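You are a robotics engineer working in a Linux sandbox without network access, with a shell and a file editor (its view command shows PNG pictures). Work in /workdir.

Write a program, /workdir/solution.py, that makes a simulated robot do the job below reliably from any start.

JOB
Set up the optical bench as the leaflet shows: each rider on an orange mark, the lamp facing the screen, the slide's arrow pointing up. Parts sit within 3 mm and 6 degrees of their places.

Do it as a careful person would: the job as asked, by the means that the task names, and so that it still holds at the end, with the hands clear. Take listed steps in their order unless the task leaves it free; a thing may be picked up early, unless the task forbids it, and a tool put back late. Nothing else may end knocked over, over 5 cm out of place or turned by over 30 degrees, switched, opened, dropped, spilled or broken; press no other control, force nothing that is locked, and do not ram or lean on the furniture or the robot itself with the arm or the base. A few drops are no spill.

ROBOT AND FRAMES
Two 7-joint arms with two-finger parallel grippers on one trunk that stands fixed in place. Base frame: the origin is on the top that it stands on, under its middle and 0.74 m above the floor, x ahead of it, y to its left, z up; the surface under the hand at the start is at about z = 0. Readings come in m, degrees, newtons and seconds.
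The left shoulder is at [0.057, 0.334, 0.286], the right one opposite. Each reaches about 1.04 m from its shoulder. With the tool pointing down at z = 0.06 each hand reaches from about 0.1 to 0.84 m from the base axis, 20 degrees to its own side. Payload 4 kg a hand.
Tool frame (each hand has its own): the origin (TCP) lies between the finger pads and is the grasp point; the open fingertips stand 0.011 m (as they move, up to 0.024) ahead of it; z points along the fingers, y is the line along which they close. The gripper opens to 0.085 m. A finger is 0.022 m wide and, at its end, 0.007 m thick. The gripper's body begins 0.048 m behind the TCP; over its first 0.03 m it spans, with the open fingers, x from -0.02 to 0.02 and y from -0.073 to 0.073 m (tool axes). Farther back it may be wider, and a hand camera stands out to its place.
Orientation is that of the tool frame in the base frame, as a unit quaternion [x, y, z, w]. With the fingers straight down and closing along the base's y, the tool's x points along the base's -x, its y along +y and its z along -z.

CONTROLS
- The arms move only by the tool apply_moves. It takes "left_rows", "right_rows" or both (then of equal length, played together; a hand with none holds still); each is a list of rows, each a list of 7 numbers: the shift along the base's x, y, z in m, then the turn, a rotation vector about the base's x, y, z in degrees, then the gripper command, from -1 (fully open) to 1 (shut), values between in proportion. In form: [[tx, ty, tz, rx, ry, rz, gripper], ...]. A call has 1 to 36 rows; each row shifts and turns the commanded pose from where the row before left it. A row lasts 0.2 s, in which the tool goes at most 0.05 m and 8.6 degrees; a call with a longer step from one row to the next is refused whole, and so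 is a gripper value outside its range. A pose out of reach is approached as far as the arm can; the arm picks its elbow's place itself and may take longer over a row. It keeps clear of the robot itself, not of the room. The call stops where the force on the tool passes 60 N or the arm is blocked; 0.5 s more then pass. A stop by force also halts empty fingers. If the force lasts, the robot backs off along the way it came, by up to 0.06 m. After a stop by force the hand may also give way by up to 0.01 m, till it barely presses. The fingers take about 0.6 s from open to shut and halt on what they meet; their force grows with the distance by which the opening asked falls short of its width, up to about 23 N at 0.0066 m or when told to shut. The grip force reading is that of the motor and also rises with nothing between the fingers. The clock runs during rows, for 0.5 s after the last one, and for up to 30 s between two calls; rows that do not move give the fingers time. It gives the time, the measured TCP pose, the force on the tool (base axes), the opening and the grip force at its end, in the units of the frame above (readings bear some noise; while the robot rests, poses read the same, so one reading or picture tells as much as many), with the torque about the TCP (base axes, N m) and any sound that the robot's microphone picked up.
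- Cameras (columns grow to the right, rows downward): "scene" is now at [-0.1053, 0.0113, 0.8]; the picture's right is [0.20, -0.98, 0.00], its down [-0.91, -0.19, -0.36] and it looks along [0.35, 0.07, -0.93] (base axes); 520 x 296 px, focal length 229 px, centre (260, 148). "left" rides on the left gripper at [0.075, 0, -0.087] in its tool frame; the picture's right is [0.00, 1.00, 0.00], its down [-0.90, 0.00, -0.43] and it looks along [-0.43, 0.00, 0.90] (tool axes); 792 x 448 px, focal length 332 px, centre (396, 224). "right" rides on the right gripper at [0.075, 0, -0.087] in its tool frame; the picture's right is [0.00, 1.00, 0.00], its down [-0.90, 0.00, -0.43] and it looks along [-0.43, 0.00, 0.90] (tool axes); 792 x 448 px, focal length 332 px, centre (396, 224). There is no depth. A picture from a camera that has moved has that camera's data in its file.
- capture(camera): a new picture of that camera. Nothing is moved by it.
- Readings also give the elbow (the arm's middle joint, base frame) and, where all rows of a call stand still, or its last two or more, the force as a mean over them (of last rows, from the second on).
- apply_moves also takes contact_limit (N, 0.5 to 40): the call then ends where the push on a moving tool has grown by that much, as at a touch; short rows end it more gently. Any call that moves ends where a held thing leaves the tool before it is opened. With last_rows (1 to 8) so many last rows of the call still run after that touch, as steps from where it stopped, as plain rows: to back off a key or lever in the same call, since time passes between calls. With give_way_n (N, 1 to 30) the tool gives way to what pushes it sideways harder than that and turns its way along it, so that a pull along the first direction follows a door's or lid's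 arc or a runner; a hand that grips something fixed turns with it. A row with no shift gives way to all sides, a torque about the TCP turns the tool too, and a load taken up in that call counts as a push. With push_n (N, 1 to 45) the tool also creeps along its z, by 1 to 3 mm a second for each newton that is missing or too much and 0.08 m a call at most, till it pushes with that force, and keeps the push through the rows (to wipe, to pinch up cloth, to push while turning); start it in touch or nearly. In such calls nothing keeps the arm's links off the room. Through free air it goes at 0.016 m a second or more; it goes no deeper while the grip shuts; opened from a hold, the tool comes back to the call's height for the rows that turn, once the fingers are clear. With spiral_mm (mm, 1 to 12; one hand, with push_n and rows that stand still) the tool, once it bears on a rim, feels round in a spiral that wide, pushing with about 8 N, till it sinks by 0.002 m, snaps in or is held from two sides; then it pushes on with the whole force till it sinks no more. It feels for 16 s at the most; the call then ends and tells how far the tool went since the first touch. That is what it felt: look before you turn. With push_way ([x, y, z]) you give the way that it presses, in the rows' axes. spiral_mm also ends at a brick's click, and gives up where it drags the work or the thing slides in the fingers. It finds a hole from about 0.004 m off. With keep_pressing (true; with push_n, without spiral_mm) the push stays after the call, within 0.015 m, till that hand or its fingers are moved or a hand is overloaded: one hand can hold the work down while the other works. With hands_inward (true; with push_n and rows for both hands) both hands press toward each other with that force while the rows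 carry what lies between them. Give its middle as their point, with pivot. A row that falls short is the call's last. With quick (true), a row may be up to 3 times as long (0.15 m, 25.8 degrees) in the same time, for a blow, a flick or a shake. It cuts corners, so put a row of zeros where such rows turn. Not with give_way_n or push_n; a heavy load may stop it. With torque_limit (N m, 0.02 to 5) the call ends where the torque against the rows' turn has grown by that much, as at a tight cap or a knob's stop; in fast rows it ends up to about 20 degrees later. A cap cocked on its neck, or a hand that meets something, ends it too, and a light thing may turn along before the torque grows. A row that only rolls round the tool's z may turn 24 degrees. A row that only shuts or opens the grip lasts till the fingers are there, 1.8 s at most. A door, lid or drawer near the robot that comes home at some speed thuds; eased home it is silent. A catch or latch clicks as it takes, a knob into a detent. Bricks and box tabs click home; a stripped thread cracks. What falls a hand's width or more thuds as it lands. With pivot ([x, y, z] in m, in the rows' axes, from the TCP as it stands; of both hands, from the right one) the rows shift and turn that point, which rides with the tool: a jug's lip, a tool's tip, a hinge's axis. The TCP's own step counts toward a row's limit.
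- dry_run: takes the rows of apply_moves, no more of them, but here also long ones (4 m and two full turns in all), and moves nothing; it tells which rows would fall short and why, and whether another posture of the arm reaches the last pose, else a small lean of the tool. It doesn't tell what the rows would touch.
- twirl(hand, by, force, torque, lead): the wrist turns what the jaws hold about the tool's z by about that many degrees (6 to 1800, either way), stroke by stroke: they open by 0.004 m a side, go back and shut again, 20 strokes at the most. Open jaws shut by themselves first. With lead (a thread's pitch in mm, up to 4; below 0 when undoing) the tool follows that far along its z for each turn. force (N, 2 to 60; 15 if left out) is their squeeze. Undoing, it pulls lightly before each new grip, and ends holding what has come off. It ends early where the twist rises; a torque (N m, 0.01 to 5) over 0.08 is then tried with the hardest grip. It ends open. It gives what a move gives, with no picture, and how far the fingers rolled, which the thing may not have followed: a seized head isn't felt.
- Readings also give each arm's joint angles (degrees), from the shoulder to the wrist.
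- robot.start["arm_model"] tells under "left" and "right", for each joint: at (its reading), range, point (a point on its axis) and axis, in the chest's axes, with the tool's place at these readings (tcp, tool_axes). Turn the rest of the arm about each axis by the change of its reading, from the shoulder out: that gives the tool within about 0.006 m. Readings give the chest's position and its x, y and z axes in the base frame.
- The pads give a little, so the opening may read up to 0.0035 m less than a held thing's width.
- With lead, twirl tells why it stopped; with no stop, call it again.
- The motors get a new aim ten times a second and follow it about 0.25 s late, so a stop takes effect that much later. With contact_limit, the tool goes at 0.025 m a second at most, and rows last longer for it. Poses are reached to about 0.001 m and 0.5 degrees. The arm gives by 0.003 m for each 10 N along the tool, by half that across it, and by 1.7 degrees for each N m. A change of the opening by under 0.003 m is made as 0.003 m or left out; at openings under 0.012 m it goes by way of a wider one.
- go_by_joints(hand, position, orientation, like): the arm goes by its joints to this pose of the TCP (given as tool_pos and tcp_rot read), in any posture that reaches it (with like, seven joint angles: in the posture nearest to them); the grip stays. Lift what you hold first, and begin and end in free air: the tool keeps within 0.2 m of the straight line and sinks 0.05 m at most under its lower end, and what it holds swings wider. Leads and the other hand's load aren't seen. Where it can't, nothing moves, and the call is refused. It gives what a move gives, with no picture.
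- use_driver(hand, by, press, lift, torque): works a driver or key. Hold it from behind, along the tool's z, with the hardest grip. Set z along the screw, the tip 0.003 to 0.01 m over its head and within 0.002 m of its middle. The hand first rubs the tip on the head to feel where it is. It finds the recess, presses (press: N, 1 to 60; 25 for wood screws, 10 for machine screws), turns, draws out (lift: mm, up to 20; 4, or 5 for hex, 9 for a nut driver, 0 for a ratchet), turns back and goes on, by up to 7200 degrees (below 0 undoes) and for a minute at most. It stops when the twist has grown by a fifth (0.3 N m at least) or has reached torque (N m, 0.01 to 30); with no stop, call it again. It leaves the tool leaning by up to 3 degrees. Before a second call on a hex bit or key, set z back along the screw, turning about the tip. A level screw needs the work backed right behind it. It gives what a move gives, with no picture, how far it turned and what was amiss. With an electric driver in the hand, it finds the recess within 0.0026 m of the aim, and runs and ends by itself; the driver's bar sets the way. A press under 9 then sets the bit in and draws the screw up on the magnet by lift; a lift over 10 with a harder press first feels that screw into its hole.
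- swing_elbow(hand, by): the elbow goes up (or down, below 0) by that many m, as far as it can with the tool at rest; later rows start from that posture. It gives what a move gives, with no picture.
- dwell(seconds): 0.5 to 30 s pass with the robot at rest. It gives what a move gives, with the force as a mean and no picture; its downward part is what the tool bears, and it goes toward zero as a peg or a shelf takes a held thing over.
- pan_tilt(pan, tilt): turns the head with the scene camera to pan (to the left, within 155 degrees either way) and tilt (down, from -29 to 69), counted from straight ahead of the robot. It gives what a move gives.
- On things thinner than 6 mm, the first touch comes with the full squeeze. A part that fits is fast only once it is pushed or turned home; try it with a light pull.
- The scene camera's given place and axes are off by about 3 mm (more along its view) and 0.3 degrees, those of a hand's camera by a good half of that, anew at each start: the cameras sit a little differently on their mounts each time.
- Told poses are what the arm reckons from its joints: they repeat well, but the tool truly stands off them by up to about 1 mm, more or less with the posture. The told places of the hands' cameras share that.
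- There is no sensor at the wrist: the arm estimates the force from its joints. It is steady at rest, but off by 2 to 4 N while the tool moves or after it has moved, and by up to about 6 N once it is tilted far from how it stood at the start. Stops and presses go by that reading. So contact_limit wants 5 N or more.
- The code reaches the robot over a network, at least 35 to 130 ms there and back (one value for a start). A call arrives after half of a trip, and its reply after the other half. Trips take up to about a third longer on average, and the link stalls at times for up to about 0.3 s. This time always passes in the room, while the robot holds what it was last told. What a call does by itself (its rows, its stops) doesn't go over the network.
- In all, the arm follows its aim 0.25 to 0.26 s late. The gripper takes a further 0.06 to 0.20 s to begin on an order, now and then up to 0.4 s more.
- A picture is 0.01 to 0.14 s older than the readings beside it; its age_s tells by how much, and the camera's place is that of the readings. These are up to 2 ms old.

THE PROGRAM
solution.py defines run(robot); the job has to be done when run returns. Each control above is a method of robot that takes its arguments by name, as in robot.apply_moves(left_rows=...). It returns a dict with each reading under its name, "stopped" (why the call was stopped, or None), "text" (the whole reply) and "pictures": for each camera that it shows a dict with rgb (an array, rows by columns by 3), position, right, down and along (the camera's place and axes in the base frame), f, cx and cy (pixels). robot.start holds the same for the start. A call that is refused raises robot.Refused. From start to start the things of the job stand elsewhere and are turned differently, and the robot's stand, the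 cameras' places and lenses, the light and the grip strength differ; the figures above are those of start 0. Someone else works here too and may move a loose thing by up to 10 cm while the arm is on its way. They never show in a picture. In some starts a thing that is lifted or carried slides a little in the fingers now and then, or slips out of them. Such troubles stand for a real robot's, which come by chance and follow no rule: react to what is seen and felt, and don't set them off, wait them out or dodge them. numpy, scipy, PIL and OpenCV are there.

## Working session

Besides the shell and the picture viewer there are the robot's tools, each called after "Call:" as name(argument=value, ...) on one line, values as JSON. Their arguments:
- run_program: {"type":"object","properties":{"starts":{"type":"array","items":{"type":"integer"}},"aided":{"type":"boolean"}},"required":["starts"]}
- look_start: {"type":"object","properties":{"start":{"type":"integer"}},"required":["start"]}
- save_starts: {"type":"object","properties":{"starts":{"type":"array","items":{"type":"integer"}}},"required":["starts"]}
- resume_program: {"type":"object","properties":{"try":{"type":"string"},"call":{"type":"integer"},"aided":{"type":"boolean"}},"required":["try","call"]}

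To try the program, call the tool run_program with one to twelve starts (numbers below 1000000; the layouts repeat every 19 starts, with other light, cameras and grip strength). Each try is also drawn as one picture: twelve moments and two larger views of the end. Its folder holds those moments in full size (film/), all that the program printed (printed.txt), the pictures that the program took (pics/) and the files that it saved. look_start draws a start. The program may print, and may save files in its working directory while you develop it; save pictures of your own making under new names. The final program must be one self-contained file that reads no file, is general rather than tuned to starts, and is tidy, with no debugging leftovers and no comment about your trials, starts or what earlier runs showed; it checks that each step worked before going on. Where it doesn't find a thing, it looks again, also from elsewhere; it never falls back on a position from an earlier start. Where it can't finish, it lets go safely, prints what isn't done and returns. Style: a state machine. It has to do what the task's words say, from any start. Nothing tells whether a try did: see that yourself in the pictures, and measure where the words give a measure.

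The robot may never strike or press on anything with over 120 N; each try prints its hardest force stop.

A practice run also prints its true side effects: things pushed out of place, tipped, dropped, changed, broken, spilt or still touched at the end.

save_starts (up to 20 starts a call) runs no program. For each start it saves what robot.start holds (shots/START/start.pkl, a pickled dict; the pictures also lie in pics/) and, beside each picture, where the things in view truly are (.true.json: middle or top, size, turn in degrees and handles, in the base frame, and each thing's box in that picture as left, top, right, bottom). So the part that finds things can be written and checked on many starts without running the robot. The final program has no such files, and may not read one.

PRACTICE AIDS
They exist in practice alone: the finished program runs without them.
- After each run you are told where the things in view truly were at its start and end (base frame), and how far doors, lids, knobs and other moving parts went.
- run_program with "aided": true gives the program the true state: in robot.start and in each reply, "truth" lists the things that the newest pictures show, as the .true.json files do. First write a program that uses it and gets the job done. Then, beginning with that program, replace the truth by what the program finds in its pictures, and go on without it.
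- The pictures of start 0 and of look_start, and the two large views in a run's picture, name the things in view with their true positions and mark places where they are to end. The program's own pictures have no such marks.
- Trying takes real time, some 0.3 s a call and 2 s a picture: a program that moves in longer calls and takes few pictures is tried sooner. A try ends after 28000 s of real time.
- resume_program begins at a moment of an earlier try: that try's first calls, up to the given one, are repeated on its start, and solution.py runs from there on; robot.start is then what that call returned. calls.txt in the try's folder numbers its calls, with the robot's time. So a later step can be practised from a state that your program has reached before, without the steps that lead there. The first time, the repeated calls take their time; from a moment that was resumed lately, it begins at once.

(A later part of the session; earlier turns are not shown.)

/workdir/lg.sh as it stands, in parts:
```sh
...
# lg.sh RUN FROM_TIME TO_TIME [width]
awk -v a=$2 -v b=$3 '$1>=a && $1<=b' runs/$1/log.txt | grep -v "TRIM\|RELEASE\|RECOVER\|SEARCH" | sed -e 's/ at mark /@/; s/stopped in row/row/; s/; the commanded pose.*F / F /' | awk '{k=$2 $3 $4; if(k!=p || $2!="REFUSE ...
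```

```bash
cd /workdir; cat src/e_planning.py
```

```text
# ---------------------------------------------------------------- planning

TRAVEL_FLOOR = 0.105
TRAVEL_MARGIN = 0.025
BACK_OFF = 0.045
NUDGE = 0.04
DOWNWARD = turn(Y, 180)
CAMERA_PLACE = np.array([0.075, 0, -0.087])
REST = {hand: pose((0.17, 0.46 * SIDE[hand], 0.40)) @ DOWNWARD for hand in HANDS}


def clearance(points, obstacles, radius=0.0, floor=0.0):
    """The least distance of each row of points, or of balls round them, from the obstacles and a level floor."""
    least = points[..., 2].min(-1) - floor
    flat = points.reshape(-1, 3)
    middle, half = (flat.max(0) + flat.min(0)) / 2, (flat.max(0) - flat.min(0)) / 2
    for body in obstacles:
        local, axes = carry(inverse(body.pose), middle), np.abs(body.pose[:3, :3])
        if np.max(np.maximum(body.shape.low - local, local - body.shape.high) - half @ axes) < 0.03 + radius:
            least = np.minimum(least, body.distance(points, 0.03 + radius).min(-1))
    return least - radius


def arm_clearance(hand, joints, obstacles):
    elbows, wrists, tools = arm_at(hand, joints)
    limbs = [(shoulder(hand), elbows, (0.6, 0.8)), (elbows, wrists, (0, 0.2, 0.4, 0.6, 0.8)),
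             (wrists, tools[:, :3, 3], (0, 0.18, 0.36))]
    balls = np.stack([start + (end - start) * share for start, end, shares in limbs for share in shares], 1)
    return clearance(balls, obstacles, LIMB_RADIUS)


def best_postures(hand, tools, obstacles, joints_now):
    """One easy posture that serves for all of these tool poses: its joint angles at each, and its cost."""
    joints = np.array([postures(hand, tool) for tool in tools])
    room = joint_room(joints).min(0)
    usable = (room[:, [0, 1, 2, 4, 5, 6]].min(1) > 9) & (room[:, 3] > 2.5)
    usable &= np.abs(np.diff(joints, axis=0)).max((0, 2), initial=0) < 45
    costs = np.tile(SWIVELS, 4) ** 2 * 0.5 + np.sum(ramp(room, 25, 5) ** 2, 1) * 0.6
    costs += length(joints[0] - joints_now) / 350
    for k in sorted(np.nonzero(usable)[0], key=lambda k: costs[k])[:8]:
        if arm_clearance(hand, joints[:, k], obstacles).min() > 0.015:
            return joints[:, k], costs[k]
    return None, np.inf


def lean(tool):
    """How far the fingers point away from straight down, in degrees."""
    return np.arccos(np.clip(-tool[2, 2], -1, 1)) / DEG


def lean_cost(tool):
    return (lean(tool) / 60) ** 2


def seating_cost(tool):
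    """Leaning costs, and so does a camera that hangs too low to look down on the seat."""
    return lean_cost(tool) + 2 * ramp(tool[2, :3] @ CAMERA_PLACE, 0.03, -0.02)


def backed(tool, distance):
    return tool @ pose((0, 0, -distance))


def bite(shape, tool, width):
    """How deep the part's faces lie within the outline of both pads."""
    points = carry(inverse(tool), np.vstack([shape.edge_points[0], shape.skin]))
    across, behind = np.abs(points[:, 0]), finger_advance(width) - points[:, 2]
    depth = np.minimum.reduce([11 * MM - across, behind, 37 * MM - behind, (behind - across + 8.5 * MM) * 0.7])
    return min(np.max(depth[np.abs(points[:, 1] * side - width / 2) < 0.7 * MM], initial=0) for side in (-1, 1))


@dataclass(eq=False)
class Grasp:
    """The tool's pose in a part's frame, the part's width there, and a cost."""
    tool: np.ndarray
    width: float
    cost: float


@lru_cache(maxsize=None)
def grasps(name):
    kind, found = KINDS[name], []
    for point, axis, width, cost in kind.pinches:
        frame, width = facing(np.array(point) * MM, np.cross(axis, X if abs(axis[0]) < 0.5 else Y), axis), width * MM
        for angle, roll in itertools.product(range(0, 360, 15), (0, 180)):
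            for depth in (12 * MM, 6 * MM):
                tool = frame @ turn(Y, angle) @ turn(Z, roll) @ pose((0, 0, depth - finger_advance(width)))
                opened = carry(tool, hand_points(min(width + 8 * MM, OPEN)))
                if kind.shape.distance(opened).min() > 1.5 * MM:
                    found.append(Grasp(tool, width, cost + 0.2 * (depth < 10 * MM)))
    return found


@dataclass(eq=False)
class Visit:
    """How one hand comes to a part and leaves it: open by way of hover and above, shut by way of raised."""
    hand: str
    tool: np.ndarray
    width: float
    opening: float
    hover: np.ndarray
    above: np.ndarray
    raised: np.ndarray
    joints: np.ndarray = None
    cost: float = 0.0

    def poses(self):
        return [self.above, self.hover, self.tool, self.raised]


def open_hand_room(tool, width, part, obstacles, margin):
    """The widest useful opening at which the hand reaches the tool pose, and how near it passes other things."""
    path = np.array([backed(tool, distance) for distance in (0, 0.008, 0.018, 0.03, BACK_OFF)])
    for gap in (10 * MM, 6.5 * MM, 4 * MM):
        opening = min(width + 2 * gap, OPEN)
        points = carry(path, hand_points(opening))
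        least = clearance(points, obstacles, floor=-1).min()
        if least > margin + (gap > 5 * MM) * MM and part.distance(points).min() > 1.5 * MM:
            return opening, least, gap
    return None, 0, 0


def plan_visit(hand, part, tool, width, obstacles, joints_now, margin):
    """A Visit to the part with the tool at this pose, or None if something is in the way or out of reach."""
    shut, hover = hand_points(width), backed(tool, BACK_OFF)
    low = min(carry(part.pose, part.shape.corners)[:, 2].min(), carry(tool, shut)[:, 2].min())
    rise = max(TRAVEL_FLOOR - low, KINDS[part.name].depth + 0.035)
    above = shifted(hover, Z * max(TRAVEL_FLOOR - carry(hover, shut)[:, 2].min(), 0.03))
    visit = Visit(hand, tool, width, OPEN, hover, above, shifted(tool, Z * rise))
    if not (joint_room(postures(hand, tool)).min(1) > 2.5).any() or carry(tool, shut)[:, 2].min() < 0:
        return None
    things = [body for body in obstacles if body.name not in SUPPORTS]
    supports = [body for body in obstacles if body.name in SUPPORTS]
    visit.opening, least, gap = open_hand_room(tool, width, part, things, margin)
    if visit.opening is None:
        return None
    opened, lifts = hand_points(visit.opening), np.arange(0, rise, 0.012)
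    upward = np.array([between(hover, above, share) for share in (0.25, 0.5, 0.75, 1)])
    touching = np.vstack([carry(tool, shut), carry(tool, opened), carry(backed(tool, 0.015), opened), carry(hover, opened)])
    least = min(least, clearance(carry(tool, shut) + lifts[:, None, None] * Z, things, floor=-1).min(),
                clearance(carry(upward, opened), obstacles + [part]).min())
    if least < margin or clearance(touching, supports) < 0.2 * MM:
        return None
    if clearance(carry(part.pose, part.shape.skin) + lifts[3:, None, None] * Z, things).min() < 0:
        return None
    if min(clearance(carry(visit.raised, shut), things), clearance(carry(above, opened), things)) < 3 * margin:
        return None
    visit.joints, cost = best_postures(hand, visit.poses(), obstacles, joints_now)
    visit.cost = cost + 1.5 * ramp(least, 0.014, 0) ** 2 + (10 * MM - gap) * 80
    return None if visit.joints is None else visit


def clear_of_floor(tool, width, obstacles):
    """The tool pose, slid up along the pads as far as it takes for the fingers to stay above the floor."""
    tips = [hand_points(opening) for opening in (width, min(width + 8 * MM, OPEN))]
    tips = carry(tool, np.vstack([points[points[:, 2] > -0.01] for points in tips]))
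    upward = Z - tool[:3, 1] * tool[2, 1]
    lack = np.max(floor_under(tips, obstacles, 0) - tips[:, 2]) + 1.0 * MM
    return shifted(tool, upward * max(0, lack) / max(upward[2], 0.1))


def takings(parts, obstacles):
    """The part, tool pose, width and cost of each grasp that bites well enough on the parts as they lie."""
    for part in parts:
        for grasp in grasps(part.name):
            tool = part.pose @ grasp.tool
            if lean(tool) < 92:
                tool = clear_of_floor(tool, grasp.width, obstacles)
                depth = bite(part.shape, inverse(part.pose) @ tool, grasp.width)
                if depth > 1.3 * MM:
                    yield part, tool, grasp.width, grasp.cost + lean_cost(tool) + 3 * ramp(depth, 6 * MM, 1 * MM)


def cheapest(options, extra, enough=20):
    """Tries (least cost, option) pairs until enough have worked out; extra(option) is a further cost and a result, or None.

    Returns the result whose cost in all is lowest, and that cost.
    """
    best, lowest = None, np.inf
    for cost, option in sorted(options, key=lambda pair: pair[0]):
        if cost > lowest - 0.35 or not enough:
            break
        result = extra(option)
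        enough -= result is not None
        if result is not None and cost + result[0] < lowest:
            best, lowest = result[1], cost + result[0]
    return best, lowest


class Planner:
    """Plans for one step of the job, among the things as they are known now."""

    def __init__(self, things, goal, joints, shunned):
        self.things, self.goal, self.joints, self.shunned = things, goal, joints, shunned
        self.seating_by = lru_cache(maxsize=None)(self.seating_by)

    def grudge(self, hand, tool, within=0.02):
        """A cost for tool poses like those at which this hand has already failed."""
        return 2 * sum(side == hand and angle_between(tool, other) < 35 and apart(tool, other) < within
                       for side, other in self.shunned)

    def obstacles(self, hand, without=None):
        resting = rest_posture(OTHER[hand])
        other = arm_bodies(OTHER[hand], resting, REST[OTHER[hand]]) + [Body("hand", hand_at(OPEN), REST[OTHER[hand]])]
        return [body for body in self.things if body is not without] + KEEP_OUT + other

    def placings(self, held):
        """The ways to name the held part's pose that serve alike, each with the tool pose that seats it."""
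        for twin in KINDS[held.name].relabellings():
            tool = self.goal @ inverse(held.pose @ twin)
            if lean(tool) < 97:
                yield held.at(held.pose @ twin, held.hand), tool

    def placing(self, held, width, margin, joints=None, without=None):
        """The cost, the held part and the Visit of the best way to seat it, or None."""
        joints, obstacles = self.joints[held.hand] if joints is None else joints, self.obstacles(held.hand, without)
        ways = [(body, plan_visit(held.hand, body.at(self.goal), tool, width, obstacles, joints, margin))
                for body, tool in self.placings(held)]
        ways = [(visit.cost + seating_cost(visit.tool) + self.grudge(held.hand, visit.tool), body, visit)
                for body, visit in ways if visit]
        return min(ways, key=lambda way: way[0], default=None)

    def seating_by(self, hand, name, grasp, margin, without):
        """The placing of a part of this kind in this grasp, or None."""
        return self.placing(Body(name, KINDS[name].shape, inverse(grasp.tool), hand), grasp.width, margin, None, without)

    def picking(self, parts, margin):
        """The part to take and the Visit to it; straight to its seat if that can be, else by way of the other hand."""
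        def visit(hand, part, tool, width):
            found = plan_visit(hand, part, tool, width, self.obstacles(hand, part), self.joints[hand], margin)
            return found, part.at(inverse(tool) @ part.pose, hand)

        def direct(option):
            found, held = visit(*option[:4])
            seating = found and self.placing(held, found.width, margin, found.joints[-1], option[1])
            return (found.cost + seating[0] - option[4], (option[1], found)) if seating else None

        def passed_on(option):
            found, held = visit(*option[:4])
            meeting = found and self.hand_over(held, found.width, margin, option[1])
            return (found.cost, (option[1], found)) if meeting else None

        options = []
        for part, tool, width, cost in takings(parts, self.things):
            seating = min((seating_cost(t) for _, t in self.placings(part.at(inverse(tool) @ part.pose))), default=np.inf)
            options += [(cost + self.grudge(hand, tool), (hand, part, tool, width, seating)) for hand in HANDS]
        best, cost = cheapest([(cost + o[4], o) for cost, o in options if cost + o[4] < 12], direct)
        if cost > 8:
            other, other_cost = cheapest(options, passed_on, 2)
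            best = other if other_cost + 4 < cost else best
        return best

    def laying(self, held, width):
        """The Visit that lays the held part as flat as can be on a free spot of the table, or None."""
        obstacles, options = self.obstacles(held.hand), []
        for yaw, pitch in itertools.product(range(0, 360, 45), range(-75, 76, 15)):
            tool = turn(Z, yaw) @ turn(Y, pitch) @ DOWNWARD
            corners = carry(tool @ held.pose, held.shape.corners)
            low = min(corners[:, 2].min(), carry(tool, hand_points(width))[:, 2].min() - MM)
            fall = carry(tool, held.middle)[2] - low
            for x, y in itertools.product(np.arange(0.15, 0.5, 0.05), np.arange(-0.5, 0.55, 0.05)):
                step = np.array([x, y, -low])
                cost = fall * 100 + lean_cost(tool) + abs(x - 0.3) * 3 + self.grudge(held.hand, shifted(tool, step), 0.08)
                options.append((cost, (shifted(tool, step), corners + step)))

        def visit(option):
            tool, corners = option
            found = clearance(corners, obstacles, floor=-1) > 0.025 and plan_visit(
                held.hand, held.at(tool @ held.pose), tool, width, obstacles, self.joints[held.hand], 3 * MM)
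            return (0, found) if found else None

        return cheapest(options, visit)[0]

    def nudging(self, part):
        """The Visit by which shut fingers, coming down at hover, push the part into the open; or None."""
        skin, shut, options = carry(part.pose, part.shape.skin), hand_points(0), []
        floor = floor_under(skin[[skin[:, 2].argmin()]], self.things, -3 * MM)[0]
        walls = [body for body in self.things if body is not part and not (floor and body.name in SUPPORTS)]
        for bearing in range(0, 360, 10):
            way = spin(Z * bearing * DEG) @ X
            rooms = np.minimum(clearance(skin + np.linspace(0, NUDGE, 5)[:, None, None] * way, walls, floor=-1), 0.03)
            if rooms[-1] > rooms[0] + 5 * MM and rooms.min() > rooms[0] - MM and skin[:, 2].min() > floor - 4 * MM:
                options += [(pitch / 30 - rooms[-1] * 100, (hand, way, turn(Y, -pitch) @ turn(Z, bearing + yaw) @ DOWNWARD))
                            for hand in HANDS for pitch in (0, 30) for yaw in range(0, 360, 90)]

        def visit(option):
            hand, way, tool = option
            tool = shifted(tool, (*skin.mean(0)[:2], floor + 1.5 * MM - carry(tool, shut)[:, 2].min()))
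            backs = np.arange(0, 0.12, 3 * MM)
            gaps = part.distance(carry(tool, shut) - backs[:, None, None] * way).min(1)
            hover = shifted(tool, -way * (np.max(backs[gaps < 4 * MM], initial=0) + 3 * MM))
            tool = shifted(hover, way * (NUDGE + 5 * MM))
            found = Visit(hand, tool, 0, 0, hover, shifted(hover, Z * TRAVEL_FLOOR), shifted(tool, Z * TRAVEL_FLOOR))
            path = [between(*leg, share) for leg in zip(found.poses(), found.poses()[1:]) for share in np.linspace(0, 1, 8)]
            found.joints, cost = best_postures(hand, found.poses(), self.obstacles(hand), self.joints[hand])
            clear = clearance(carry(np.array(path), shut), walls + KEEP_OUT).min() > MM
            return (cost + self.grudge(hand, tool), found) if clear and found.joints is not None else None

        return cheapest(options, visit)[0]

    def hand_over(self, held, width, margin, without=None):
        """The giver's tool pose and joint angles, and the taker's Visit, for a grip that lets the taker seat the part."""
        taker, own = OTHER[held.hand], []
        for opening, back in itertools.product((width, min(width + 0.014, OPEN)), (0, 0.02, BACK_OFF)):
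            own.append(Body("hand", hand_at(opening), pose((0, 0, -back * (opening > width)))))

        def meeting(grasp):
            tool, seating = held.pose @ grasp.tool, self.seating_by(taker, held.name, grasp, margin, without)
            opening, least, _ = open_hand_room(tool, grasp.width, held, own, margin + 1.5 * MM) if seating else (None, 0, 0)
            found = opening and self.meeting_place(held, width, tool, grasp.width, opening, without)
            return (found[0] + seating[2].cost + ramp(least, 0.012, 0), found[1]) if found else None

        options = [(grasp.cost + min(costs), grasp) for grasp in grasps(held.name)
                   if (costs := [seating_cost(tool) for _, tool in self.placings(held.at(inverse(grasp.tool)))])]
        return cheapest(options, meeting, 4)[0]

    def meeting_place(self, held, width, relative, taken_width, opening, without):
        giver, taker = held.hand, OTHER[held.hand]
        things = [body for body in self.things if body is not without] + KEEP_OUT
        pair = facing(held.middle, relative[:3, 2] - Z, relative[:3, 2] + Z + 0.01 * X)
        level = facing((0, 0, 0), Y * SIDE[giver], -Z)

        def arms(place):
            given = place @ inverse(pair)
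            tool = given @ relative
            visit = Visit(taker, tool, taken_width, opening, backed(tool, BACK_OFF), backed(tool, 2 * BACK_OFF), tool)
            own, own_cost = best_postures(giver, [given, backed(given, 0.07)], things, self.joints[giver])
            if own is None:
                return None
            arm = arm_bodies(giver, own[0], given)
            visit.joints, cost = best_postures(taker, visit.poses(), things + arm, self.joints[taker])
            points = [carry(given, hand_points(width)), carry(visit.above, hand_points(opening)), carry(tool, hand_points(opening))]
            if visit.joints is None or clearance(np.vstack(points), things, floor=TRAVEL_FLOOR) < TRAVEL_MARGIN:
                return None
            return own_cost + cost, (own_cost + cost, (given, own[0], visit))

        places = [(abs(pitch) / 60 + abs(yaw) / 60 + abs(y) * 3 + z + 1, pose((x, y, z)) @ turn(Z, yaw) @ turn(Y, pitch) @ level)
                  for x, y, z in itertools.product((0.28, 0.36), (0, -0.12, 0.12), (0.22, 0.32))
                  for pitch in range(-120, 121, 30) for yaw in (0, -30, 30)]
        return cheapest(places, arms, 5)[0]


@lru_cache(maxsize=None)
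def rest_posture(hand):
    return best_postures(hand, [REST[hand]], [], np.array([0, 20, 0, 90, 0, 70, 140]))[0][0]


def viewpoints(hand, target, mount, obstacles, joints_now):
    """The cost, tool pose and joint angles of ways for the hand's camera to look at the target, the cheapest first."""
    found, points = [], hand_points(OPEN)[::3]
    for bearing, height in itertools.product(range(0, 360, 20), (22, 36, 50)):
        way, choices = spin(Z * bearing * DEG) @ spin(-Y * height * DEG) @ X, []
        for distance, roll in itertools.product((0.17, 0.21, 0.26, 0.33), (1, -1)):
            tool = facing(target + way * distance, -way, Z * roll) @ turn(X, -7) @ inverse(mount)
            if (joint_room(postures(hand, tool)).min(1) > 2.5).any():
                if clearance(carry(tool, points), obstacles, floor=TRAVEL_FLOOR - TRAVEL_MARGIN) > TRAVEL_MARGIN:
                    joints, cost = best_postures(hand, [tool], obstacles, joints_now)
                    choices += [] if joints is None else [(cost + 6 * distance, tool, joints[0])]
        found += sorted(choices, key=lambda choice: choice[0])[:1]
    return sorted(found, key=lambda choice: choice[0])


def bow(places):
    """How far a path strays from the straight one."""
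    return length(places - np.linspace(places[0], places[-1], len(places))).max()


def plan_route(hand, joints, tool, goal_joints, load, obstacles, trail, attempt):
    """Postures, the last being the goal, between which the arm can swing its joints straight; or None.

    load: points of the hand and what it holds, in the tool frame. trail: postures that the arm came by.
    attempt: each one tries other stops.
    """
    offset = tool[:3, 3] - arm_at(hand, joints)[2][0, :3, 3]

    def room(rows, offsets):
        tools = arm_at(hand, rows)[2]
        tools[:, :3, 3] += offsets
        least = clearance(carry(tools, load), obstacles, floor=TRAVEL_FLOOR - TRAVEL_MARGIN)
        return np.minimum(least, arm_clearance(hand, rows, obstacles)), tools[:, :3, 3]

    @lru_cache(maxsize=None)
    def free(first, second):
        shares = np.linspace(0, 1, 3 + int(np.abs(stops[second] - stops[first]).max() / 2.5))[:, None]
        least, places = room(stops[first] + (stops[second] - stops[first]) * shares, (1 - shares) * offset * (first == 0))
        needed = np.full(len(least), TRAVEL_MARGIN)
        for end in [0] * (first == 0) + [-1] * (second == 1):
            needed = np.minimum(needed, least[end] - 2 * MM + 0.15 * length(places - places[end]))
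        return (least >= needed).all() and bow(places) < 0.25

    stops, random = [joints, goal_joints, rest_posture(hand), *trail], np.random.default_rng(attempt)
    if free(0, 1):
        return [goal_joints]
    hub = np.array([0.3, 0.2 * SIDE[hand], 0.33])
    for share, pull, scatter in itertools.product((0, 0.25, 0.5, 0.75, 1), (0, 0.4, 0.9), (0, 0.05, 0.1)):
        blend = joints + (goal_joints - joints) * share + random.normal(size=7) * scatter * attempt * 80
        passed = arm_at(hand, blend)[2][0]
        step = (hub - passed[:3, 3]) * pull + Z * (0.05 + scatter) + random.normal(size=3) * (scatter, scatter, 0)
        choices = postures(hand, shifted(passed, step))
        stops.append(choices[length(choices - blend).argmin()])
    stops[2:] = [stop for stop in stops[2:] if joint_room(stop).min() > 6 and room(stop, 0)[0][0] > TRAVEL_MARGIN]
    spans = length(np.array(stops)[:, None] - np.array(stops)) ** 1.15 + 40
    spans[0, 1] = np.inf
    for _ in range(300):
        spent, before = csgraph.dijkstra(np.where(np.isinf(spans), 0, spans), indices=0, return_predecessors=True)
        if np.isinf(spent[1]):
            break
        path = [1]
        while path[0] != 0:
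            path.insert(0, int(before[path[0]]))
        blocked = next((leg for leg in zip(path, path[1:]) if not free(*leg)), None)
        if blocked is None:
            return [stops[k] for k in path[1:]]
        spans[blocked] = np.inf
    return None
```

```bash
cd /workdir; cat src/f_rig.py src/g_bench.py
```

```text
# ---------------------------------------------------------------- the robot

class Setback(Exception):
    """Something didn't go as planned."""


def camera_pose(picture):
    axes = np.array([picture["right"], picture["down"], picture["along"]]).T
    return pose(picture["position"], Rotation.from_matrix(axes).as_matrix())


class Rig:
    """The arms, the grippers and the hands' cameras.

    aim: each arm's commanded pose, in the terms of its readings.
    offset: from a reading to the tool's pose as its camera's place tells it, which is what the pictures go by.
    emptied: whether the robot has felt a thing leave the fingers since they were last worked.
    """

    def __init__(self, robot):
        self.robot, self.reading = robot, robot.start
        self.aim = {hand: self.read(hand) for hand in HANDS}
        self.offset = dict.fromkeys(HANDS, np.eye(4))
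        self.command = dict.fromkeys(HANDS, -1.0)
        self.trail = {hand: [] for hand in HANDS}
        self.emptied = dict.fromkeys(HANDS, False)
        self.first_pictures = {hand: robot.start["pictures"][hand] for hand in HANDS}
        self.told_mount = {hand: inverse(self.read(hand)) @ camera_pose(self.first_pictures[hand]) for hand in HANDS}
        self.mount, self.table_colour = dict(self.told_mount), {}

    def read(self, hand):
        return pose(self.reading[hand + "_tool_pos"], Rotation.from_quat(self.reading[hand + "_tcp_rot"]).as_matrix())

    def tool(self, hand):
        return self.read(hand) @ self.offset[hand]

    def joints(self, hand):
        return np.array(self.reading[hand + "_joint angles"], float)

    def width(self, hand):
        return float(np.clip(self.reading[hand + "_width"], 0, OPEN))

    def arm(self, hand):
        tool = self.tool(hand)
        return arm_bodies(hand, self.joints(hand), tool) + [Body("hand", hand_at(self.width(hand)), tool)]

    def arrived(self, hand, goal, reply):
        """Takes in the reply to a move; a move that was stopped leaves the commanded pose on its line."""
        self.reading, start = reply, self.aim[hand]
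        self.emptied[hand] |= "left the tool" in (reply["stopped"] or "")
        reached, line = self.read(hand), goal[:3, 3] - start[:3, 3]
        share = np.clip((reached[:3, 3] - start[:3, 3]) @ line / (line @ line + 1e-12), 0, 1) if reply["stopped"] else 1
        aim = between(start, goal, share)
        close = apart(reached, aim) < 5 * MM and angle_between(reached, aim) < 3
        self.aim[hand] = between(aim, reached, 0.15 if close else 1)
        return close and not reply["stopped"]

    def feel(self, hand, goal, step=0.012, limit=None):
        """Moves straight, by about this step a row; with a limit (N), no farther than to a touch. True if it got there."""
        aim = goal @ inverse(self.offset[hand])
        shift, twist = aim[:3, 3] - self.aim[hand][:3, 3], spin_of(aim @ inverse(self.aim[hand])) / DEG
        count = int(np.clip(np.ceil(max(length(shift) / step, length(twist) / 4)), 1, 34))
        shares = np.r_[0.5, np.ones(count - 1), 0.5, 0] / count
        rows = [[*(shift * share).tolist(), *(twist * share).tolist(), self.command[hand]] for share in shares]
        guard, emptied = {"contact_limit": limit} if limit else {}, self.emptied[hand]
        there = self.arrived(hand, aim, self.robot.apply_moves(**{hand + "_rows": rows}, **guard))
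        return there if self.emptied[hand] == emptied else self.feel(hand, goal, step, limit)

    def move(self, hand, goal, step=0.012, limit=None):
        if not self.feel(hand, goal, step, limit):
            raise Setback(f"the {hand} hand stopped short: {self.reading['stopped'] or 'out of reach'}")

    def grip(self, hand, *widths):
        """Takes the fingers to each of the openings in turn."""
        commands = [float(np.clip(1 - 2 * width / OPEN, -1, 1)) for width in widths]
        if commands != [self.command[hand]]:
            self.command[hand], self.emptied[hand] = commands[-1], False
            self.reading = self.robot.apply_moves(**{hand + "_rows": [[0] * 6 + [command] for command in commands]})

    def swing(self, hand, goal, joints, halvings=4):
        """Turns the joints evenly to these angles, in halves where the robot might not keep to that path in one go."""
        path = np.linspace(self.joints(hand), joints, 9)
        tools = arm_at(hand, path)[2]
        heights = tools[:, 2, 3]
        if not halvings or (bow(tools[:, :3, 3]) < 0.14 and heights.min() > heights[[0, -1]].min() - 0.025):
            with contextlib.suppress(self.robot.Refused):
                reply = self.robot.go_by_joints(hand=hand, position=goal[:3, 3].tolist(), like=joints.tolist(),
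                                                orientation=Rotation.from_matrix(goal[:3, :3]).as_quat().tolist())
                if not self.arrived(hand, goal, reply) and (reply["stopped"] or apart(self.read(hand), goal) > 0.02):
                    raise Setback(f"the {hand} arm stopped on its way: {reply['stopped']}")
                return
        if not halvings:
            raise Setback(f"the {hand} arm finds no way there")
        self.swing(hand, tools[4], path[4], halvings - 1)
        self.swing(hand, goal, joints, halvings - 1)

    def travel(self, hand, goal, joints, obstacles, held=None):
        """Takes the hand through free air to the goal, in about this posture."""
        if apart(self.tool(hand), goal) < 5 * MM and np.abs(self.joints(hand) - joints).max() < 15:
            return
        load = hand_points(self.width(hand))[::2]
        if held is not None:
            load = np.vstack([load, carry(held.pose, held.shape.skin[::2])])
        obstacles = [*obstacles, *TRUNK, *self.arm(OTHER[hand])]
        routes = (plan_route(hand, self.joints(hand), self.tool(hand), joints, load, obstacles, self.trail[hand], attempt)
                  for attempt in range(5))
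        route = next(filter(None, routes), None)
        if route is None:
            raise Setback(f"no free way for the {hand} arm")
        self.trail[hand] = [*self.trail[hand], self.joints(hand), *route[:-1]][-6:]
        for stop in route[:-1]:
            self.swing(hand, arm_at(hand, stop)[2][0], stop)
        self.swing(hand, goal, joints)

    def eye(self, hand, tools, joints, kind=Eye, picture=None):
        """The hand's camera with the tools at these poses and the other arm at these joint angles."""
        robot = [Body("hand", hand_at(self.width(side)), np.eye(4), side) for side in HANDS]
        robot += arm_bodies(OTHER[hand], joints, tools[OTHER[hand]]) + TRUNK
        return kind(picture or self.first_pictures[hand], tools[hand] @ self.mount[hand], tools, robot)

    def look(self, *hands):
        pictures = {hand: self.robot.capture(camera=hand)["pictures"][hand] for hand in hands}
        for hand in hands:
            self.offset[hand] = inverse(self.read(hand)) @ camera_pose(pictures[hand]) @ inverse(self.told_mount[hand])
        tools = {hand: self.tool(hand) for hand in HANDS}
        views = [self.eye(hand, tools, self.joints(OTHER[hand]), View, pictures[hand]) for hand in hands]
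        return [view.balance(self.table_colour[hand]) if hand in self.table_colour else view
                for hand, view in zip(hands, views)]

    def calibrate(self, hand, views):
        """Learns the camera's colour cast and its place on the hand from its first views of the table."""
        self.table_colour[hand] = np.median([view.table_colour() for view in views], 0)
        for view in views:
            view.balance(self.table_colour[hand])
        self.mount[hand] = camera_mount(views, hand, self.told_mount[hand])
        for view in views:
            view.camera = view.tools[hand] @ self.mount[hand]


# ---------------------------------------------------------------- the bench

@dataclass(frozen=True)
class Step:
    """A part, the mark that it belongs over (counted from the rail's red end), and its rise above its seat."""
    name: str
    mark: int
    rise: float
    seat: "Step" = None

    def stack(self):
        """The steps that this one stands on, from the rail up, and itself."""
        return (self.seat.stack() if self.seat else []) + [self]

    def __str__(self):
        return f"{self.name} at mark {self.mark + 1}"


RIDERS = [Step("rider", mark, 28 * MM) for mark in range(4)]
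OPTICS = [Step(name, rider.mark, 50 * MM, rider) for name, rider in zip(("lamp", "frame", "lens", "clip"), RIDERS)]
STEPS = RIDERS + OPTICS + [Step("slide", 1, 20 * MM, OPTICS[1]), Step("screen", 3, 14 * MM, OPTICS[3])]
PLAINEST_FIRST = ("lamp", "frame", "lens", "clip", "screen", "rider", "slide")
PLAY = [((2, 0.3, 0.2), (0.15, 0.15, 0.7)), ((0.3, 0.3, 0.2), (0.3, 0.3, 2)), ((0.4, 0.5, 0.2), (0.5, 1, 0.7))]
UNSEEN = [Body("wall", Shape([prism([(460, 0), (600, 270), (900, 270), (900, 0)], 1, (-900, 900), Paint.MIXED),
                              box((635, 900), (-900, 900), (0, 1200), Paint.MIXED)]), np.eye(4))]


def heading(matrix):
    return np.arctan2(matrix[1, 0], matrix[0, 0]) / DEG


def levelled(body):
    return body.at(upright((*body.pose[:2, 3], 0), heading(body.pose)))


class Bench:
    """What is known of the things on the table."""

    def __init__(self):
        self.fixtures, self.rail, self.marks = UNSEEN, None, None
        self.seated, self.loose = {}, []

    def things(self, without=None):
        bodies = [*self.fixtures, self.rail, *self.seated.values(), *self.loose]
        return [body for body in bodies if body is not None and body is not without]

    def place(self, step):
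        """Where the part belongs, going by the rail alone."""
        return self.rail.pose @ pose((self.marks[step.mark], 0, sum(below.rise for below in step.stack())))

    def goal(self, step):
        """Where the part has to go to enter its seat as that stands now."""
        if step.seat is None:
            return self.place(step)
        seat = self.seated[step.seat].pose
        return upright(seat[:3, 3] + Z * step.rise, heading(seat if step.seat.seat else self.rail.pose))

    def seat(self, step):
        return self.seated[step.seat] if step.seat else self.rail

    def entry(self, step):
        """The frame in the mouth of the step's seat."""
        kind = KINDS[step.name]
        return self.goal(step) @ pose((0, 0, kind.shape.low[2] + kind.depth))

    def off_mark(self, step, part_pose):
        """How far along the rail the step's rider (the part itself, or the one under it) stands from its mark."""
        rider = self.seated[RIDERS[step.mark]].pose if step.seat else part_pose
        return (inverse(self.place(step)) @ rider)[0, 3]

    def true_to_mark(self, body, step):
        """Whether the rider, and the middle of the part that stands in it, are close enough to the mark."""
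        middle = carry(inverse(self.place(step)), body.middle) - body.shape.middle
        return max(abs(self.off_mark(step, body.pose)), abs(middle[0])) < (2.4 if step.seat else 1.8) * MM

    def missing(self, name):
        present = [body for body in [*self.seated.values(), *self.loose] if body.name == name]
        return sum(step.name == name for step in STEPS) - len(present)

    def unseat(self, step):
        """Forgets the part, and whatever stands on it."""
        self.seated = {other: body for other, body in self.seated.items() if step not in other.stack()}

    def relabelled(self, body, step):
        """The body's pose, named so that it is the nearest to the step's place."""
        twins = [body.pose @ twin for twin in KINDS[body.name].relabellings()]
        return body.at(min(twins, key=lambda twin: angle_between(twin, self.place(step))))

    def sits(self, body, step, slack):
        """Whether the body stands in the step's seat."""
        error = inverse(self.goal(step)) @ self.relabelled(body, step).pose
        allowed = np.array([6 if step.seat is None else 3, 3.5, 2]) * MM + slack
        return (np.abs(error[:3, 3]) < allowed).all() and angle_between(error, np.eye(4)) < 6

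    def stack_freedoms(self, steps, frame):
        """The rail's and the stacked parts' Freedoms, each riding on the one below, with the play between them."""
        free = {self.rail: freedom(frame, (2, 2, 1.5), (0.1, 0.1, 0.3))}
        for step, play in zip(steps, PLAY):
            free[self.seated[step]] = freedom(frame, *play, list(free.values())[-1])
        return free

    def restack(self):
        """Levels the rail, and sets each seated part squarely on its seat."""
        self.rail.pose = upright(self.rail.pose[:3, 3], heading(self.rail.pose))
        for step in (step for step in STEPS if step in self.seated):
            body, ideal = self.seated[step], self.goal(step)
            along = (inverse(ideal) @ body.pose)[0, 3] * (step.seat is None)
            body.pose = upright(carry(ideal, X * along), heading(body.pose if step.seat else ideal))

    def take_stock(self, views):
        """Finds everything afresh in these views. False if the rail isn't among it."""
        leaflet = find_leaflet(views)
        fixtures = [leaflet] if leaflet else [body for body in self.fixtures if body.name == "leaflet"]
        fixtures += find_clutter(views, fixtures + list(self.seated.values()))
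        if not self.locate_rail(views, fixtures):
            return False
        fixtures += [levelled(board) for board in find_boards(views, [*fixtures, self.rail])]
        self.fixtures, self.loose = fixtures + find_walls(views, [*fixtures, self.rail]), []
        for step in STEPS:
            if step in self.seated:
                sighting = settle(self.seated[step], views, self.things(self.seated[step]), STANDING, 3)
                if sighting.absent or (sighting.merit > 0.8 and not self.sits(sighting.body, step, 4 * MM)):
                    self.unseat(step)
        for name in (name for name in PLAINEST_FIRST if self.missing(name)):
            self.loose += [sighting.body for sighting in find_parts(name, self.missing(name), views, self.things())]
        for step in STEPS:
            for body in [body for body in self.loose if body.name == step.name]:
                if step not in self.seated and step.seat in (None, *self.seated) and self.sits(body, step, 1.5 * MM):
                    self.loose.remove(body)
                    self.seated[step] = self.relabelled(body, step)
        self.restack()
        return True

    def locate_rail(self, views, known):
        known = known + list(self.seated.values())
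        if self.rail is not None:
            trial = self.rail.at(self.rail.pose)
            result = Fit({trial: FLAT_ON_TABLE.freedom(trial, 4)}, views, known, drifts(views, trial.middle)).run()
            if result.support(trial) > 0.4:
                self.rail = levelled(trial)
                return True
        found = find_rail(views, known)
        if found is not None:
            self.rail, self.marks, self.seated = levelled(found[0]), found[1], {}
        return found is not None

    def disturbed(self, views):
        """Whether the views show that a loose part is no longer where it was."""
        return any(settle(body, views, self.things(body), RESTING, 4, (8, 4, 2)).absent for body in self.loose)
```

```bash
cd /workdir; cat runs/020_start17/printed.txt | head -40; wc -l runs/020_start17/log.txt; cat dev.py; cat dr.py drop.py; cat build.py
```

```text
the rider has slipped out
a part has been moved
the frame has slipped out
the lens has slipped out
the screen has slipped out
grasp: the fingers didn't meet the screen as expected
grasp: the fingers didn't meet the screen as expected
grasp: the fingers didn't meet the screen as expected
grasp: the fingers didn't meet the screen as expected
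grasp: the right hand stopped short: out of reach
grasp: the fingers didn't meet the screen as expected
not done: screen at mark 4
378 runs/020_start17/log.txt
# ---- development wrapper
import time as _time, pickle as _pickle, traceback as _tb
np.set_printoptions(precision=2, suppress=True, linewidth=200)
_LOG = None; _T0 = _time.time(); _TRUTH = []; _NPIC = [0]; _JOB = [None]; _TIMES = Counter()
def L(*a): print('%5.0f' % (_time.time() - _T0), *a, file=_LOG, flush=True)
def show(T): return 'p=%s r=%s' % (np.round(T[:3, 3] / MM, 1), np.round(Rotation.from_matrix(T[:3, :3]).as_euler('xyz', degrees=True), 1))
class Spy:
    def __init__(s, robot):
        s.r = robot; s.Refused = robot.Refused; s.start = robot.start; s.n = 0
    def __getattr__(s, name):
        def call(**k):
            t = _time.time()
            try: rep = getattr(s.r, name)(**k)
            except s.r.Refused as e:
                L('   REFUSED', name, str(e)[:60], np.round(k.get('position', 0), 3), np.round(k.get('like', 0)), 'from', np.round(_JOB[0].rig.joints(k['hand'])) if 'hand' in k else ''); raise
            s.n += 1; _TIMES[name] += _time.time() - t; _TIMES[name + '#'] += 1
            if name == 'go_by_joints':
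                d = np.array(rep[k['hand'] + '_joint angles']) - k['like']
                if np.abs(d).max() > 20: L('   POSTURE', s.n, k['hand'], 'like', np.round(k['like']), 'off', np.round(d))
            if name == 'capture':
                _NPIC[0] = s.n
                if rep.get('truth'): _TRUTH[:] = rep['truth']
            elif rep.get('stopped'):
                L('   STOPPED', s.n, name, rep['stopped'][:260], 'F', rep['left_force'], rep['right_force'])
            return rep
        return call
def terr(body, world):
    c = carry(world, body.shape.middle); T = [t for t in _TRUTH if t['name'].endswith(body.name)]
    if not T: return ''
    t = min(T, key=lambda t: length(c - t['centre']))
    dy = (heading(world) - t['yaw'] + (90 if body.name in ('slide', 'screen') else 0) + 90) % 180 - 90
    return '[%s err %s yaw %.1f tilt %.1f/%s]' % (body.name, np.round((c - t['centre']) / MM, 1), dy, np.degrees(np.arccos(min(1, world[2, 2]))), t['tilt'])
def dump(tag, views, bodies, **extra):
    def B(b): return (b.name, b.pose, b.hand, None if b.name in KINDS else ([(q.corners / MM, int(q.paint)) for q in b.shape.solids], b.shape.spacing))
    j = _JOB[0]
    _pickle.dump(dict(views=[dict(n=v.n, hand=v.hand, camera=v.camera, tools=v.tools, widths=v.widths, joints=v.joints, bal=j.rig.table_colour.get(v.hand)) for v in views],
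                      bodies=[B(b) for b in bodies], things=[B(b) for b in j.bench.things()], marks=j.bench.marks, truth=list(_TRUTH), **extra), open('d%04d_%s.pkl' % (_NPIC[0], tag), 'wb'))
_look = Rig.look
def look(self, *hands):
    vs = _look(self, *hands)
    for k, (h, v) in enumerate(zip(hands, vs)):
        v.hand = h; v.n = self.robot.n - len(hands) + 1 + k; v.widths = {s: self.width(s) for s in HANDS}; v.joints = self.joints(OTHER[h])
    return vs
Rig.look = look
_follow = follow
def follow(body, views, known, *a):
    s = _follow(body, views, known, *a)
    L('   follow', [v.n for v in views], body.name, body.hand, 'sup %.2f match %.2f shown %d' % (s.support, s.match, s.shown), 'moved', np.round((s.body.middle - body.middle) / MM, 1), '%.1f' % angle_between(s.body.pose, body.pose), terr(s.body, views[-1].placed(s.body)))
    dump('follow', views, [body, s.body]); return s
_run = Fit.run
def frun(self, *a):
    before = {b: b.pose for b in self.free}
    r = _run(self, *a)
    if self.focus is not None:
        j = _JOB[0]; v = self.views[-1]; bs = list(self.free); top = bs[-1]
        rel = inverse(j.bench.goal(j.step)) @ v.placed(top)
        L('   stack', [v.n for v in self.views], 'rel', show(rel), 'doubt', '%.2f' % (self.doubt(top, bs[-2]) / MM), ' '.join('%s s%s' % (b.name, '/'.join('%.2f' % self.support(b, w) for w in self.views)) for b in bs), ' '.join(terr(b, v.placed(b)) for b in bs[-2:]))
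        dump('stack', self.views, bs, before=list(before.values()), step=STEPS.index(j.step))
    return r
Fit.run = frun
_stock = Bench.take_stock
def stock(self, views):
    r = _stock(self, views)
    L('   stock', r, 'seated', [STEPS.index(s) for s in self.seated], 'missing', [n for n in KINDS if self.missing(n)], 'marks', self.marks and np.round(np.array(self.marks) / MM, 1), [b.name for b in self.fixtures])
    for b in self.loose: L('     loose', b.name, show(b.pose))
    dump('stock', views, self.loose, seated=[STEPS.index(s) for s in self.seated]); return r
Bench.take_stock = stock
import io as _io, base64 as _b64, zlib as _zlib
_CLS = dict(Body=Body, Visit=Visit, Bench=Bench, Rig=Rig, Job=Job)
def enc(o, memo):
    if isinstance(o, Step): return ('#step', STEPS.index(o))
    if isinstance(o, Shape):
        k = [n for n in KINDS if KINDS[n].shape is o]
        return ('#kind', k[0]) if k else ('#shape', [(q.corners / MM, int(q.paint)) for q in o.solids], o.spacing)
    if type(o).__name__ in _CLS:
        if id(o) in memo: return ('#ref', id(o))
        memo.add(id(o)); d = {k: v for k, v in vars(o).items() if k not in ('robot', 'views')}
        if 'reading' in d:
            d['reading'] = {k: v for k, v in d['reading'].items() if k not in ('pictures', 'truth', 'arm_model')}
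            d['first_pictures'] = {h: dict(f=p['f'], cx=p['cx'], cy=p['cy'], rgb=('#zeros', p['rgb'].shape)) for h, p in d['first_pictures'].items()}
        return ('#obj', type(o).__name__, id(o), enc(d, memo))
    if isinstance(o, dict): return ('#dict', isinstance(o, Counter), [(enc(k, memo), enc(v, memo)) for k, v in o.items()])
    if isinstance(o, list): return [enc(v, memo) for v in o]
    return o
def dec(o, memo):
    if isinstance(o, list): return [dec(v, memo) for v in o]
    if not (isinstance(o, tuple) and o and isinstance(o[0], str) and o[0][0] == '#'): return o
    if o[0] == '#step': return STEPS[o[1]]
    if o[0] == '#kind': return KINDS[o[1]].shape
    if o[0] == '#shape': return Shape([Solid(c, Paint(q)) for c, q in o[1]], o[2])
    if o[0] == '#zeros': return np.zeros(o[1], np.uint8)
    if o[0] == '#ref': return memo[o[1]]
    if o[0] == '#dict': return (Counter if o[1] else dict)({dec(k, memo): dec(v, memo) for k, v in o[2]})
    memo[o[2]] = x = object.__new__(_CLS[o[1]]); vars(x).update(dec(o[3], memo)); return x
def snap(job, name): open('s%04d_%s.snap' % (job.rig.robot.n, name), 'wb').write(_zlib.compress(_pickle.dumps((name, job.rig.robot.n, enc(job, set())))))
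def unsnap(data):
    name, n, o = _pickle.loads(_zlib.decompress(data)); job = dec(o, {}); job.views = []; return name, n, job
_RESUME = None
def wrap(name):
    f = getattr(Job, name)
    def g(self):
        L(name.upper(), self.step if name != 'choose' else '', 'call', self.rig.robot.n)
        snap(self, name)
        try: r = f(self)
        except Setback as e:
            L('   SETBACK', e); raise
        if (name == 'choose' and r is State.APPROACH) or (name == 'carry' and r is State.ALIGN):
            v = self.visit; L('   visit', v.hand, 'w %.0f open %.0f lean %.0f cost %.1f margin %.1f' % (v.width / MM, v.opening / MM, lean(v.tool), v.cost, self.margin / MM), show(v.tool), 'obs' * self.observing)
        if name == 'grasp': L('   width %.1f' % (self.rig.width(self.held.hand) / MM))
        return r
    setattr(Job, name, g)
for _s in State:
    if _s is not State.DONE: wrap(_s.name.lower())
def run(robot):
    global _LOG
    _LOG = open('log.txt', 'w')
    if _RESUME:
        name, n, job = unsnap(_b64.b64decode(_RESUME)); job.rig.robot = Spy(robot); job.rig.robot.n = n; _JOB[0] = job
        def first():
            del job.survey
            return State[name.upper()]
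        job.survey = first
    else: job = _JOB[0] = Job(Spy(robot))
    try: job.run()
    except Exception:
        L(_tb.format_exc()); print(_tb.format_exc()[-600:])
    L('END', dict(_TIMES), 'clock', job.rig.reading.get('clock'))
_DROPS = ['rider', 'screen', 'lens', 'frame']
# ---- practice only: drop parts during the lift
_DROP = set(_DROPS); _wd = Job.withdraw; _rnd = np.random.default_rng()
def withdraw(self, hand):
    if self.held is not None and self.held is self.taken and self.held.hand == hand and self.held.name in _DROP and len(self.ways_out[hand]) == 1:
        _DROP.discard(self.held.name); share = _rnd.uniform(0.5, 1.0); L('   DROP', self.held.name, share)
        self.rig.move(hand, self.ways_out[hand][0], 0.006, 25); self.rig.move(hand, shifted(self.ways_out[hand][0], (*_rnd.uniform(-0.025, 0.025, 2), 0)), 0.006, 25)
        self.rig.grip(hand, min(OPEN, self.pinch + 0.02), min(OPEN, self.pinch + 0.02) - 0.0001)
        _wd(self, hand); self.rig.grip(hand, 0); self.rig.emptied[hand] = True
    _wd(self, hand)
Job.withdraw = withdraw
import glob,sys,base64
src=''.join(open(f).read() for f in sorted(glob.glob('/workdir/src/*.py')))
open('/workdir/sol.py','w').write(src)
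if len(sys.argv)>1:
    extra=''.join('\n\n'+('_RESUME = %r\n' % base64.b64encode(open(f,'rb').read()).decode() if f.endswith('.snap') else open(f).read()) for f in sys.argv[1:] if f!='final')
    open('/workdir/solution.py','w').write(src+extra)
```

```bash
cd /workdir; grep -n "screen" runs/020_start17/log.txt | head -5; awk '/DROP screen/{f=1} f' runs/020_start17/log.txt | sed -e 's/ at mark /@/; s/stopped in row/row/; s/; the commanded pose.*F / F /' | cut -c1-170 | head -120; ls runs/020_start17 | head -5
```

```text
8:  129      loose screen p=[394.9 405.1  20.9] r=[-0.1  0.3  0.1]
30:  280      loose screen p=[394.8 404.9  21.1] r=[-0.1 -0.2  0.2]
47:  403      loose screen p=[395.5 405.4  21.5] r=[0.2 0.  0.1]
179:  951      loose screen p=[394.7 405.1  21.5] r=[0.  0.3 0.1]
217: 1100      loose screen p=[394.6 405.2  21.4] r=[  -0.1   -0.1 -179.7]
 1347    DROP screen 0.5094836832461159
 1362    width 0.0
 1362 CARRY screen@4 call 449
 1362 SURVEY screen@4 call 449
 1362 SEARCH screen@4 call 449
 1437    stock True seated [0, 1, 2, 3, 4, 5, 6, 7, 8] missing [] marks [-169.8  -95.    20.   169.6] ['leaflet', 'clutter', 'clutter', 'board', 'board', 'wall', 'wall']
 1437      loose screen p=[372.3 414.6  23.3] r=[-88.7 -88.7  88.5]
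 1437 CHOOSE  call 465
 1445    visit left w 70 open 85 lean 14 cost 0.7 margin 3.0 p=[337.3 413.7  40.4] r=[-180.   -13.7   89.8] 
 1445 APPROACH screen@4 call 465
 1459    follow [467] screen None sup 0.98 match 1.77 shown 120 moved [ 0.2  0.6 -0.9] 0.4 [screen err [-0.5  1.3 -1.5] yaw 88.6 tilt 90.0/90]
 1462    follow [467, 469] screen None sup 0.99 match 1.60 shown 242 moved [ 0.2 -0.5 -0.3] 0.6 [screen err [-0.3  0.8 -1.8] yaw -85.9 tilt 90.0/90]
 1462 GRASP screen@4 call 469
 1470    STOPPED 472 apply_moves row 7 (left hand): the force on the tool changed by as much as was asked F [-2.3, 0.1, 2.3] [2.2, -1.0, -2.0]
 1475    SETBACK the fingers didn't meet the screen as expected
 1475 RECOVER screen@4 call 475
 1479 SURVEY screen@4 call 477
 1479 SEARCH screen@4 call 477
 1548    stock True seated [0, 1, 2, 3, 4, 5, 6, 7, 8] missing [] marks [-169.8  -95.    20.   169.6] ['leaflet', 'clutter', 'clutter', 'board', 'board', 'wall', 'wall']
 1548      loose screen p=[372.4 414.9  23.1] r=[-85.9 -88.7  85.7]
 1548 CHOOSE  call 492
 1557    visit left w 70 open 85 lean 16 cost 0.8 margin 3.0 p=[337.4 416.2  40.5] r=[179.9 -16.3 -90.2] 
 1557 APPROACH screen@4 call 492
 1579    follow [496] screen None sup 0.98 match 1.81 shown 120 moved [ 2.2  0.2 -0.1] 0.2 [screen err [ 1.5  1.2 -0.9] yaw 85.3 tilt 89.9/90]
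 1582    follow [496, 498] screen None sup 0.99 match 1.81 shown 240 moved [-0.2 -0.2 -0.2] 0.4 [screen err [ 1.4  0.9 -1.2] yaw 87.9 tilt 90.0/90]
 1582 GRASP screen@4 call 498
 1589    STOPPED 501 apply_moves row 8 (left hand): the force on the tool changed by as much as was asked F [-1.3, 0.5, 2.6] [1.1, -0.7, -1.8]
 1594    SETBACK the fingers didn't meet the screen as expected
 1594 RECOVER screen@4 call 504
 1598 SURVEY screen@4 call 506
 1598 SEARCH screen@4 call 506
 1677    stock True seated [0, 1, 2, 3, 4, 5, 6, 7, 8] missing [] marks [-169.8  -95.    20.   169.6] ['leaflet', 'clutter', 'clutter', 'board', 'board', 'wall', 'wall']
 1677      loose screen p=[298.4 414.6  23.2] r=[ 94.2 -88.8  85.7]
 1677 CHOOSE  call 523
 1685    visit left w 70 open 85 lean 31 cost 0.4 margin 3.0 p=[333.5 416.8  40.9] r=[-179.9   31.2   90. ] 
 1685 APPROACH screen@4 call 523
 1699    follow [525] screen None sup 0.98 match 0.74 shown 92 moved [ 0.2  1.3 -0.7] 0.3 [screen err [-0.4  1.9 -1.5] yaw 82.8 tilt 90.1/90]
 1702    follow [525, 527] screen None sup 0.98 match 0.43 shown 188 moved [ 0.2 -0.5 -0. ] 0.4 [screen err [-0.2  1.3 -1.5] yaw 81.3 tilt 90.1/90]
 1703 GRASP screen@4 call 527
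 1709    STOPPED 530 apply_moves row 9 (left hand): the force on the tool changed by as much as was asked F [-0.8, 1.3, 3.7] [1.9, 0.2, -2.4]
 1721    SETBACK the fingers didn't meet the screen as expected
 1721 RECOVER screen@4 call 533
 1726 SURVEY screen@4 call 535
 1726 SEARCH screen@4 call 535
 1800    stock True seated [0, 1, 2, 3, 4, 5, 6, 7, 8] missing [] marks [-169.8  -95.    20.   169.6] ['leaflet', 'clutter', 'clutter', 'board', 'board', 'wall', 'wall']
 1800      loose screen p=[308.9 412.6  23.1] r=[ 87.6 -88.7  93.3]
 1800 CHOOSE  call 550
 1809    visit right w 70 open 85 lean 29 cost 0.6 margin 3.0 p=[343.9 411.   40.9] r=[179.9 -28.7  90.9] 
 1809 APPROACH screen@4 call 550
 1829    follow [553] screen None sup 0.98 match 1.81 shown 120 moved [-0.4 -1.4 -0.3] 0.2 [screen err [-0.6 -0.3 -1.2] yaw -89.2 tilt 90.0/90]
 1832    follow [553, 555] screen None sup 0.99 match 1.81 shown 240 moved [ 0.2 -0.2 -0.2] 0.2 [screen err [-0.3 -0.5 -1.4] yaw -87.6 tilt 90.0/90]
 1832 GRASP screen@4 call 555
 1841    STOPPED 558 apply_moves row 13 (right hand): the force on the tool changed by as much as was asked F [1.0, 1.7, -0.7] [0.4, -1.2, 2.4]
 1846    SETBACK the fingers didn't meet the screen as expected
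 1846 RECOVER screen@4 call 561
 1849 SURVEY screen@4 call 563
 1849 SEARCH screen@4 call 563
 1927    stock True seated [0, 1, 2, 3, 4, 5, 6, 7, 8] missing [] marks [-169.8  -95.    20.   169.6] ['leaflet', 'clutter', 'clutter', 'board', 'board', 'wall', 'wall']
 1927      loose screen p=[303.6 414.9  23.3] r=[ 94.8 -88.7  86. ]
 1927 CHOOSE  call 579
 1936    visit right w 70 open 85 lean 29 cost 0.4 margin 3.0 p=[338.6 413.3  40.9] r=[179.9  28.7 -89.3] 
 1936 APPROACH screen@4 call 579
 1953    follow [582] screen None sup 0.98 match 1.40 shown 122 moved [-0.4  1.5  0.2] 0.1 [screen err [-0.8  2.9 -0.6] yaw 84.7 tilt 90.1/90]
 1957    follow [582, 584] screen None sup 0.99 match 1.16 shown 244 moved [-0.2  0.7  0.1] 0.1 [screen err [-1.   3.5 -0.5] yaw 86.7 tilt 90.1/90]
 1957 GRASP screen@4 call 584
 1965    SETBACK the right hand stopped short: out of reach
 1965 RECOVER screen@4 call 588
 1970 SURVEY screen@4 call 590
 1970 SEARCH screen@4 call 590
 2044    stock True seated [0, 1, 2, 3, 4, 5, 6, 7, 8] missing [] marks [-169.8  -95.    20.   169.6] ['leaflet', 'clutter', 'clutter', 'board', 'board', 'wall', 'wall']
 2044      loose screen p=[303.5 414.6  23.1] r=[ 90.7 -88.7  90.1]
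 2044 CHOOSE  call 606
 2051    visit left w 70 open 85 lean 29 cost 1.0 margin 3.0 p=[338.6 413.   40.8] r=[180.   28.7 -89.2] 
 2051 APPROACH screen@4 call 606
 2070    follow [608] screen None sup 0.98 match 1.40 shown 122 moved [ 1.6  1.2 -0.4] 0.3 [screen err [ 1.2  2.3 -1.2] yaw 86.5 tilt 90.1/90]
 2073    follow [608, 610] screen None sup 0.99 match 1.03 shown 244 moved [ 0.1  0.5 -0.1] 0.1 [screen err [ 1.2  2.8 -1.4] yaw 85.6 tilt 90.1/90]
 2073 GRASP screen@4 call 610
 2079    STOPPED 613 apply_moves row 8 (left hand): the force on the tool changed by as much as was asked F [-0.9, -0.3, 2.2] [2.5, -2.1, -1.3]
 2091    SETBACK the fingers didn't meet the screen as expected
 2091 RECOVER screen@4 call 616
 2096 SURVEY screen@4 call 618
 2096 SEARCH screen@4 call 618
 2172    stock True seated [0, 1, 2, 3, 4, 5, 6, 7, 8] missing [] marks [-169.8  -95.    20.   169.6] ['leaflet', 'clutter', 'clutter', 'board', 'board', 'wall', 'wall']
 2172      loose screen p=[310.2 417.   23.2] r=[ 87.7 -88.7  93.1]
 2172 CHOOSE  call 633
 2172 FINISH screen@4 call 633
 2172 END {'go_by_joints': 1115.2759623527527, 'go_by_joints#': 206, 'capture': 114.97670149803162, 'capture#': 197, 'apply_moves': 617.5530230998993, 'apply_moves#': 230
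calls.txt
d0016_stock.pkl
d0021_follow.pkl
d0023_follow.pkl
d0049_stock.pkl
```

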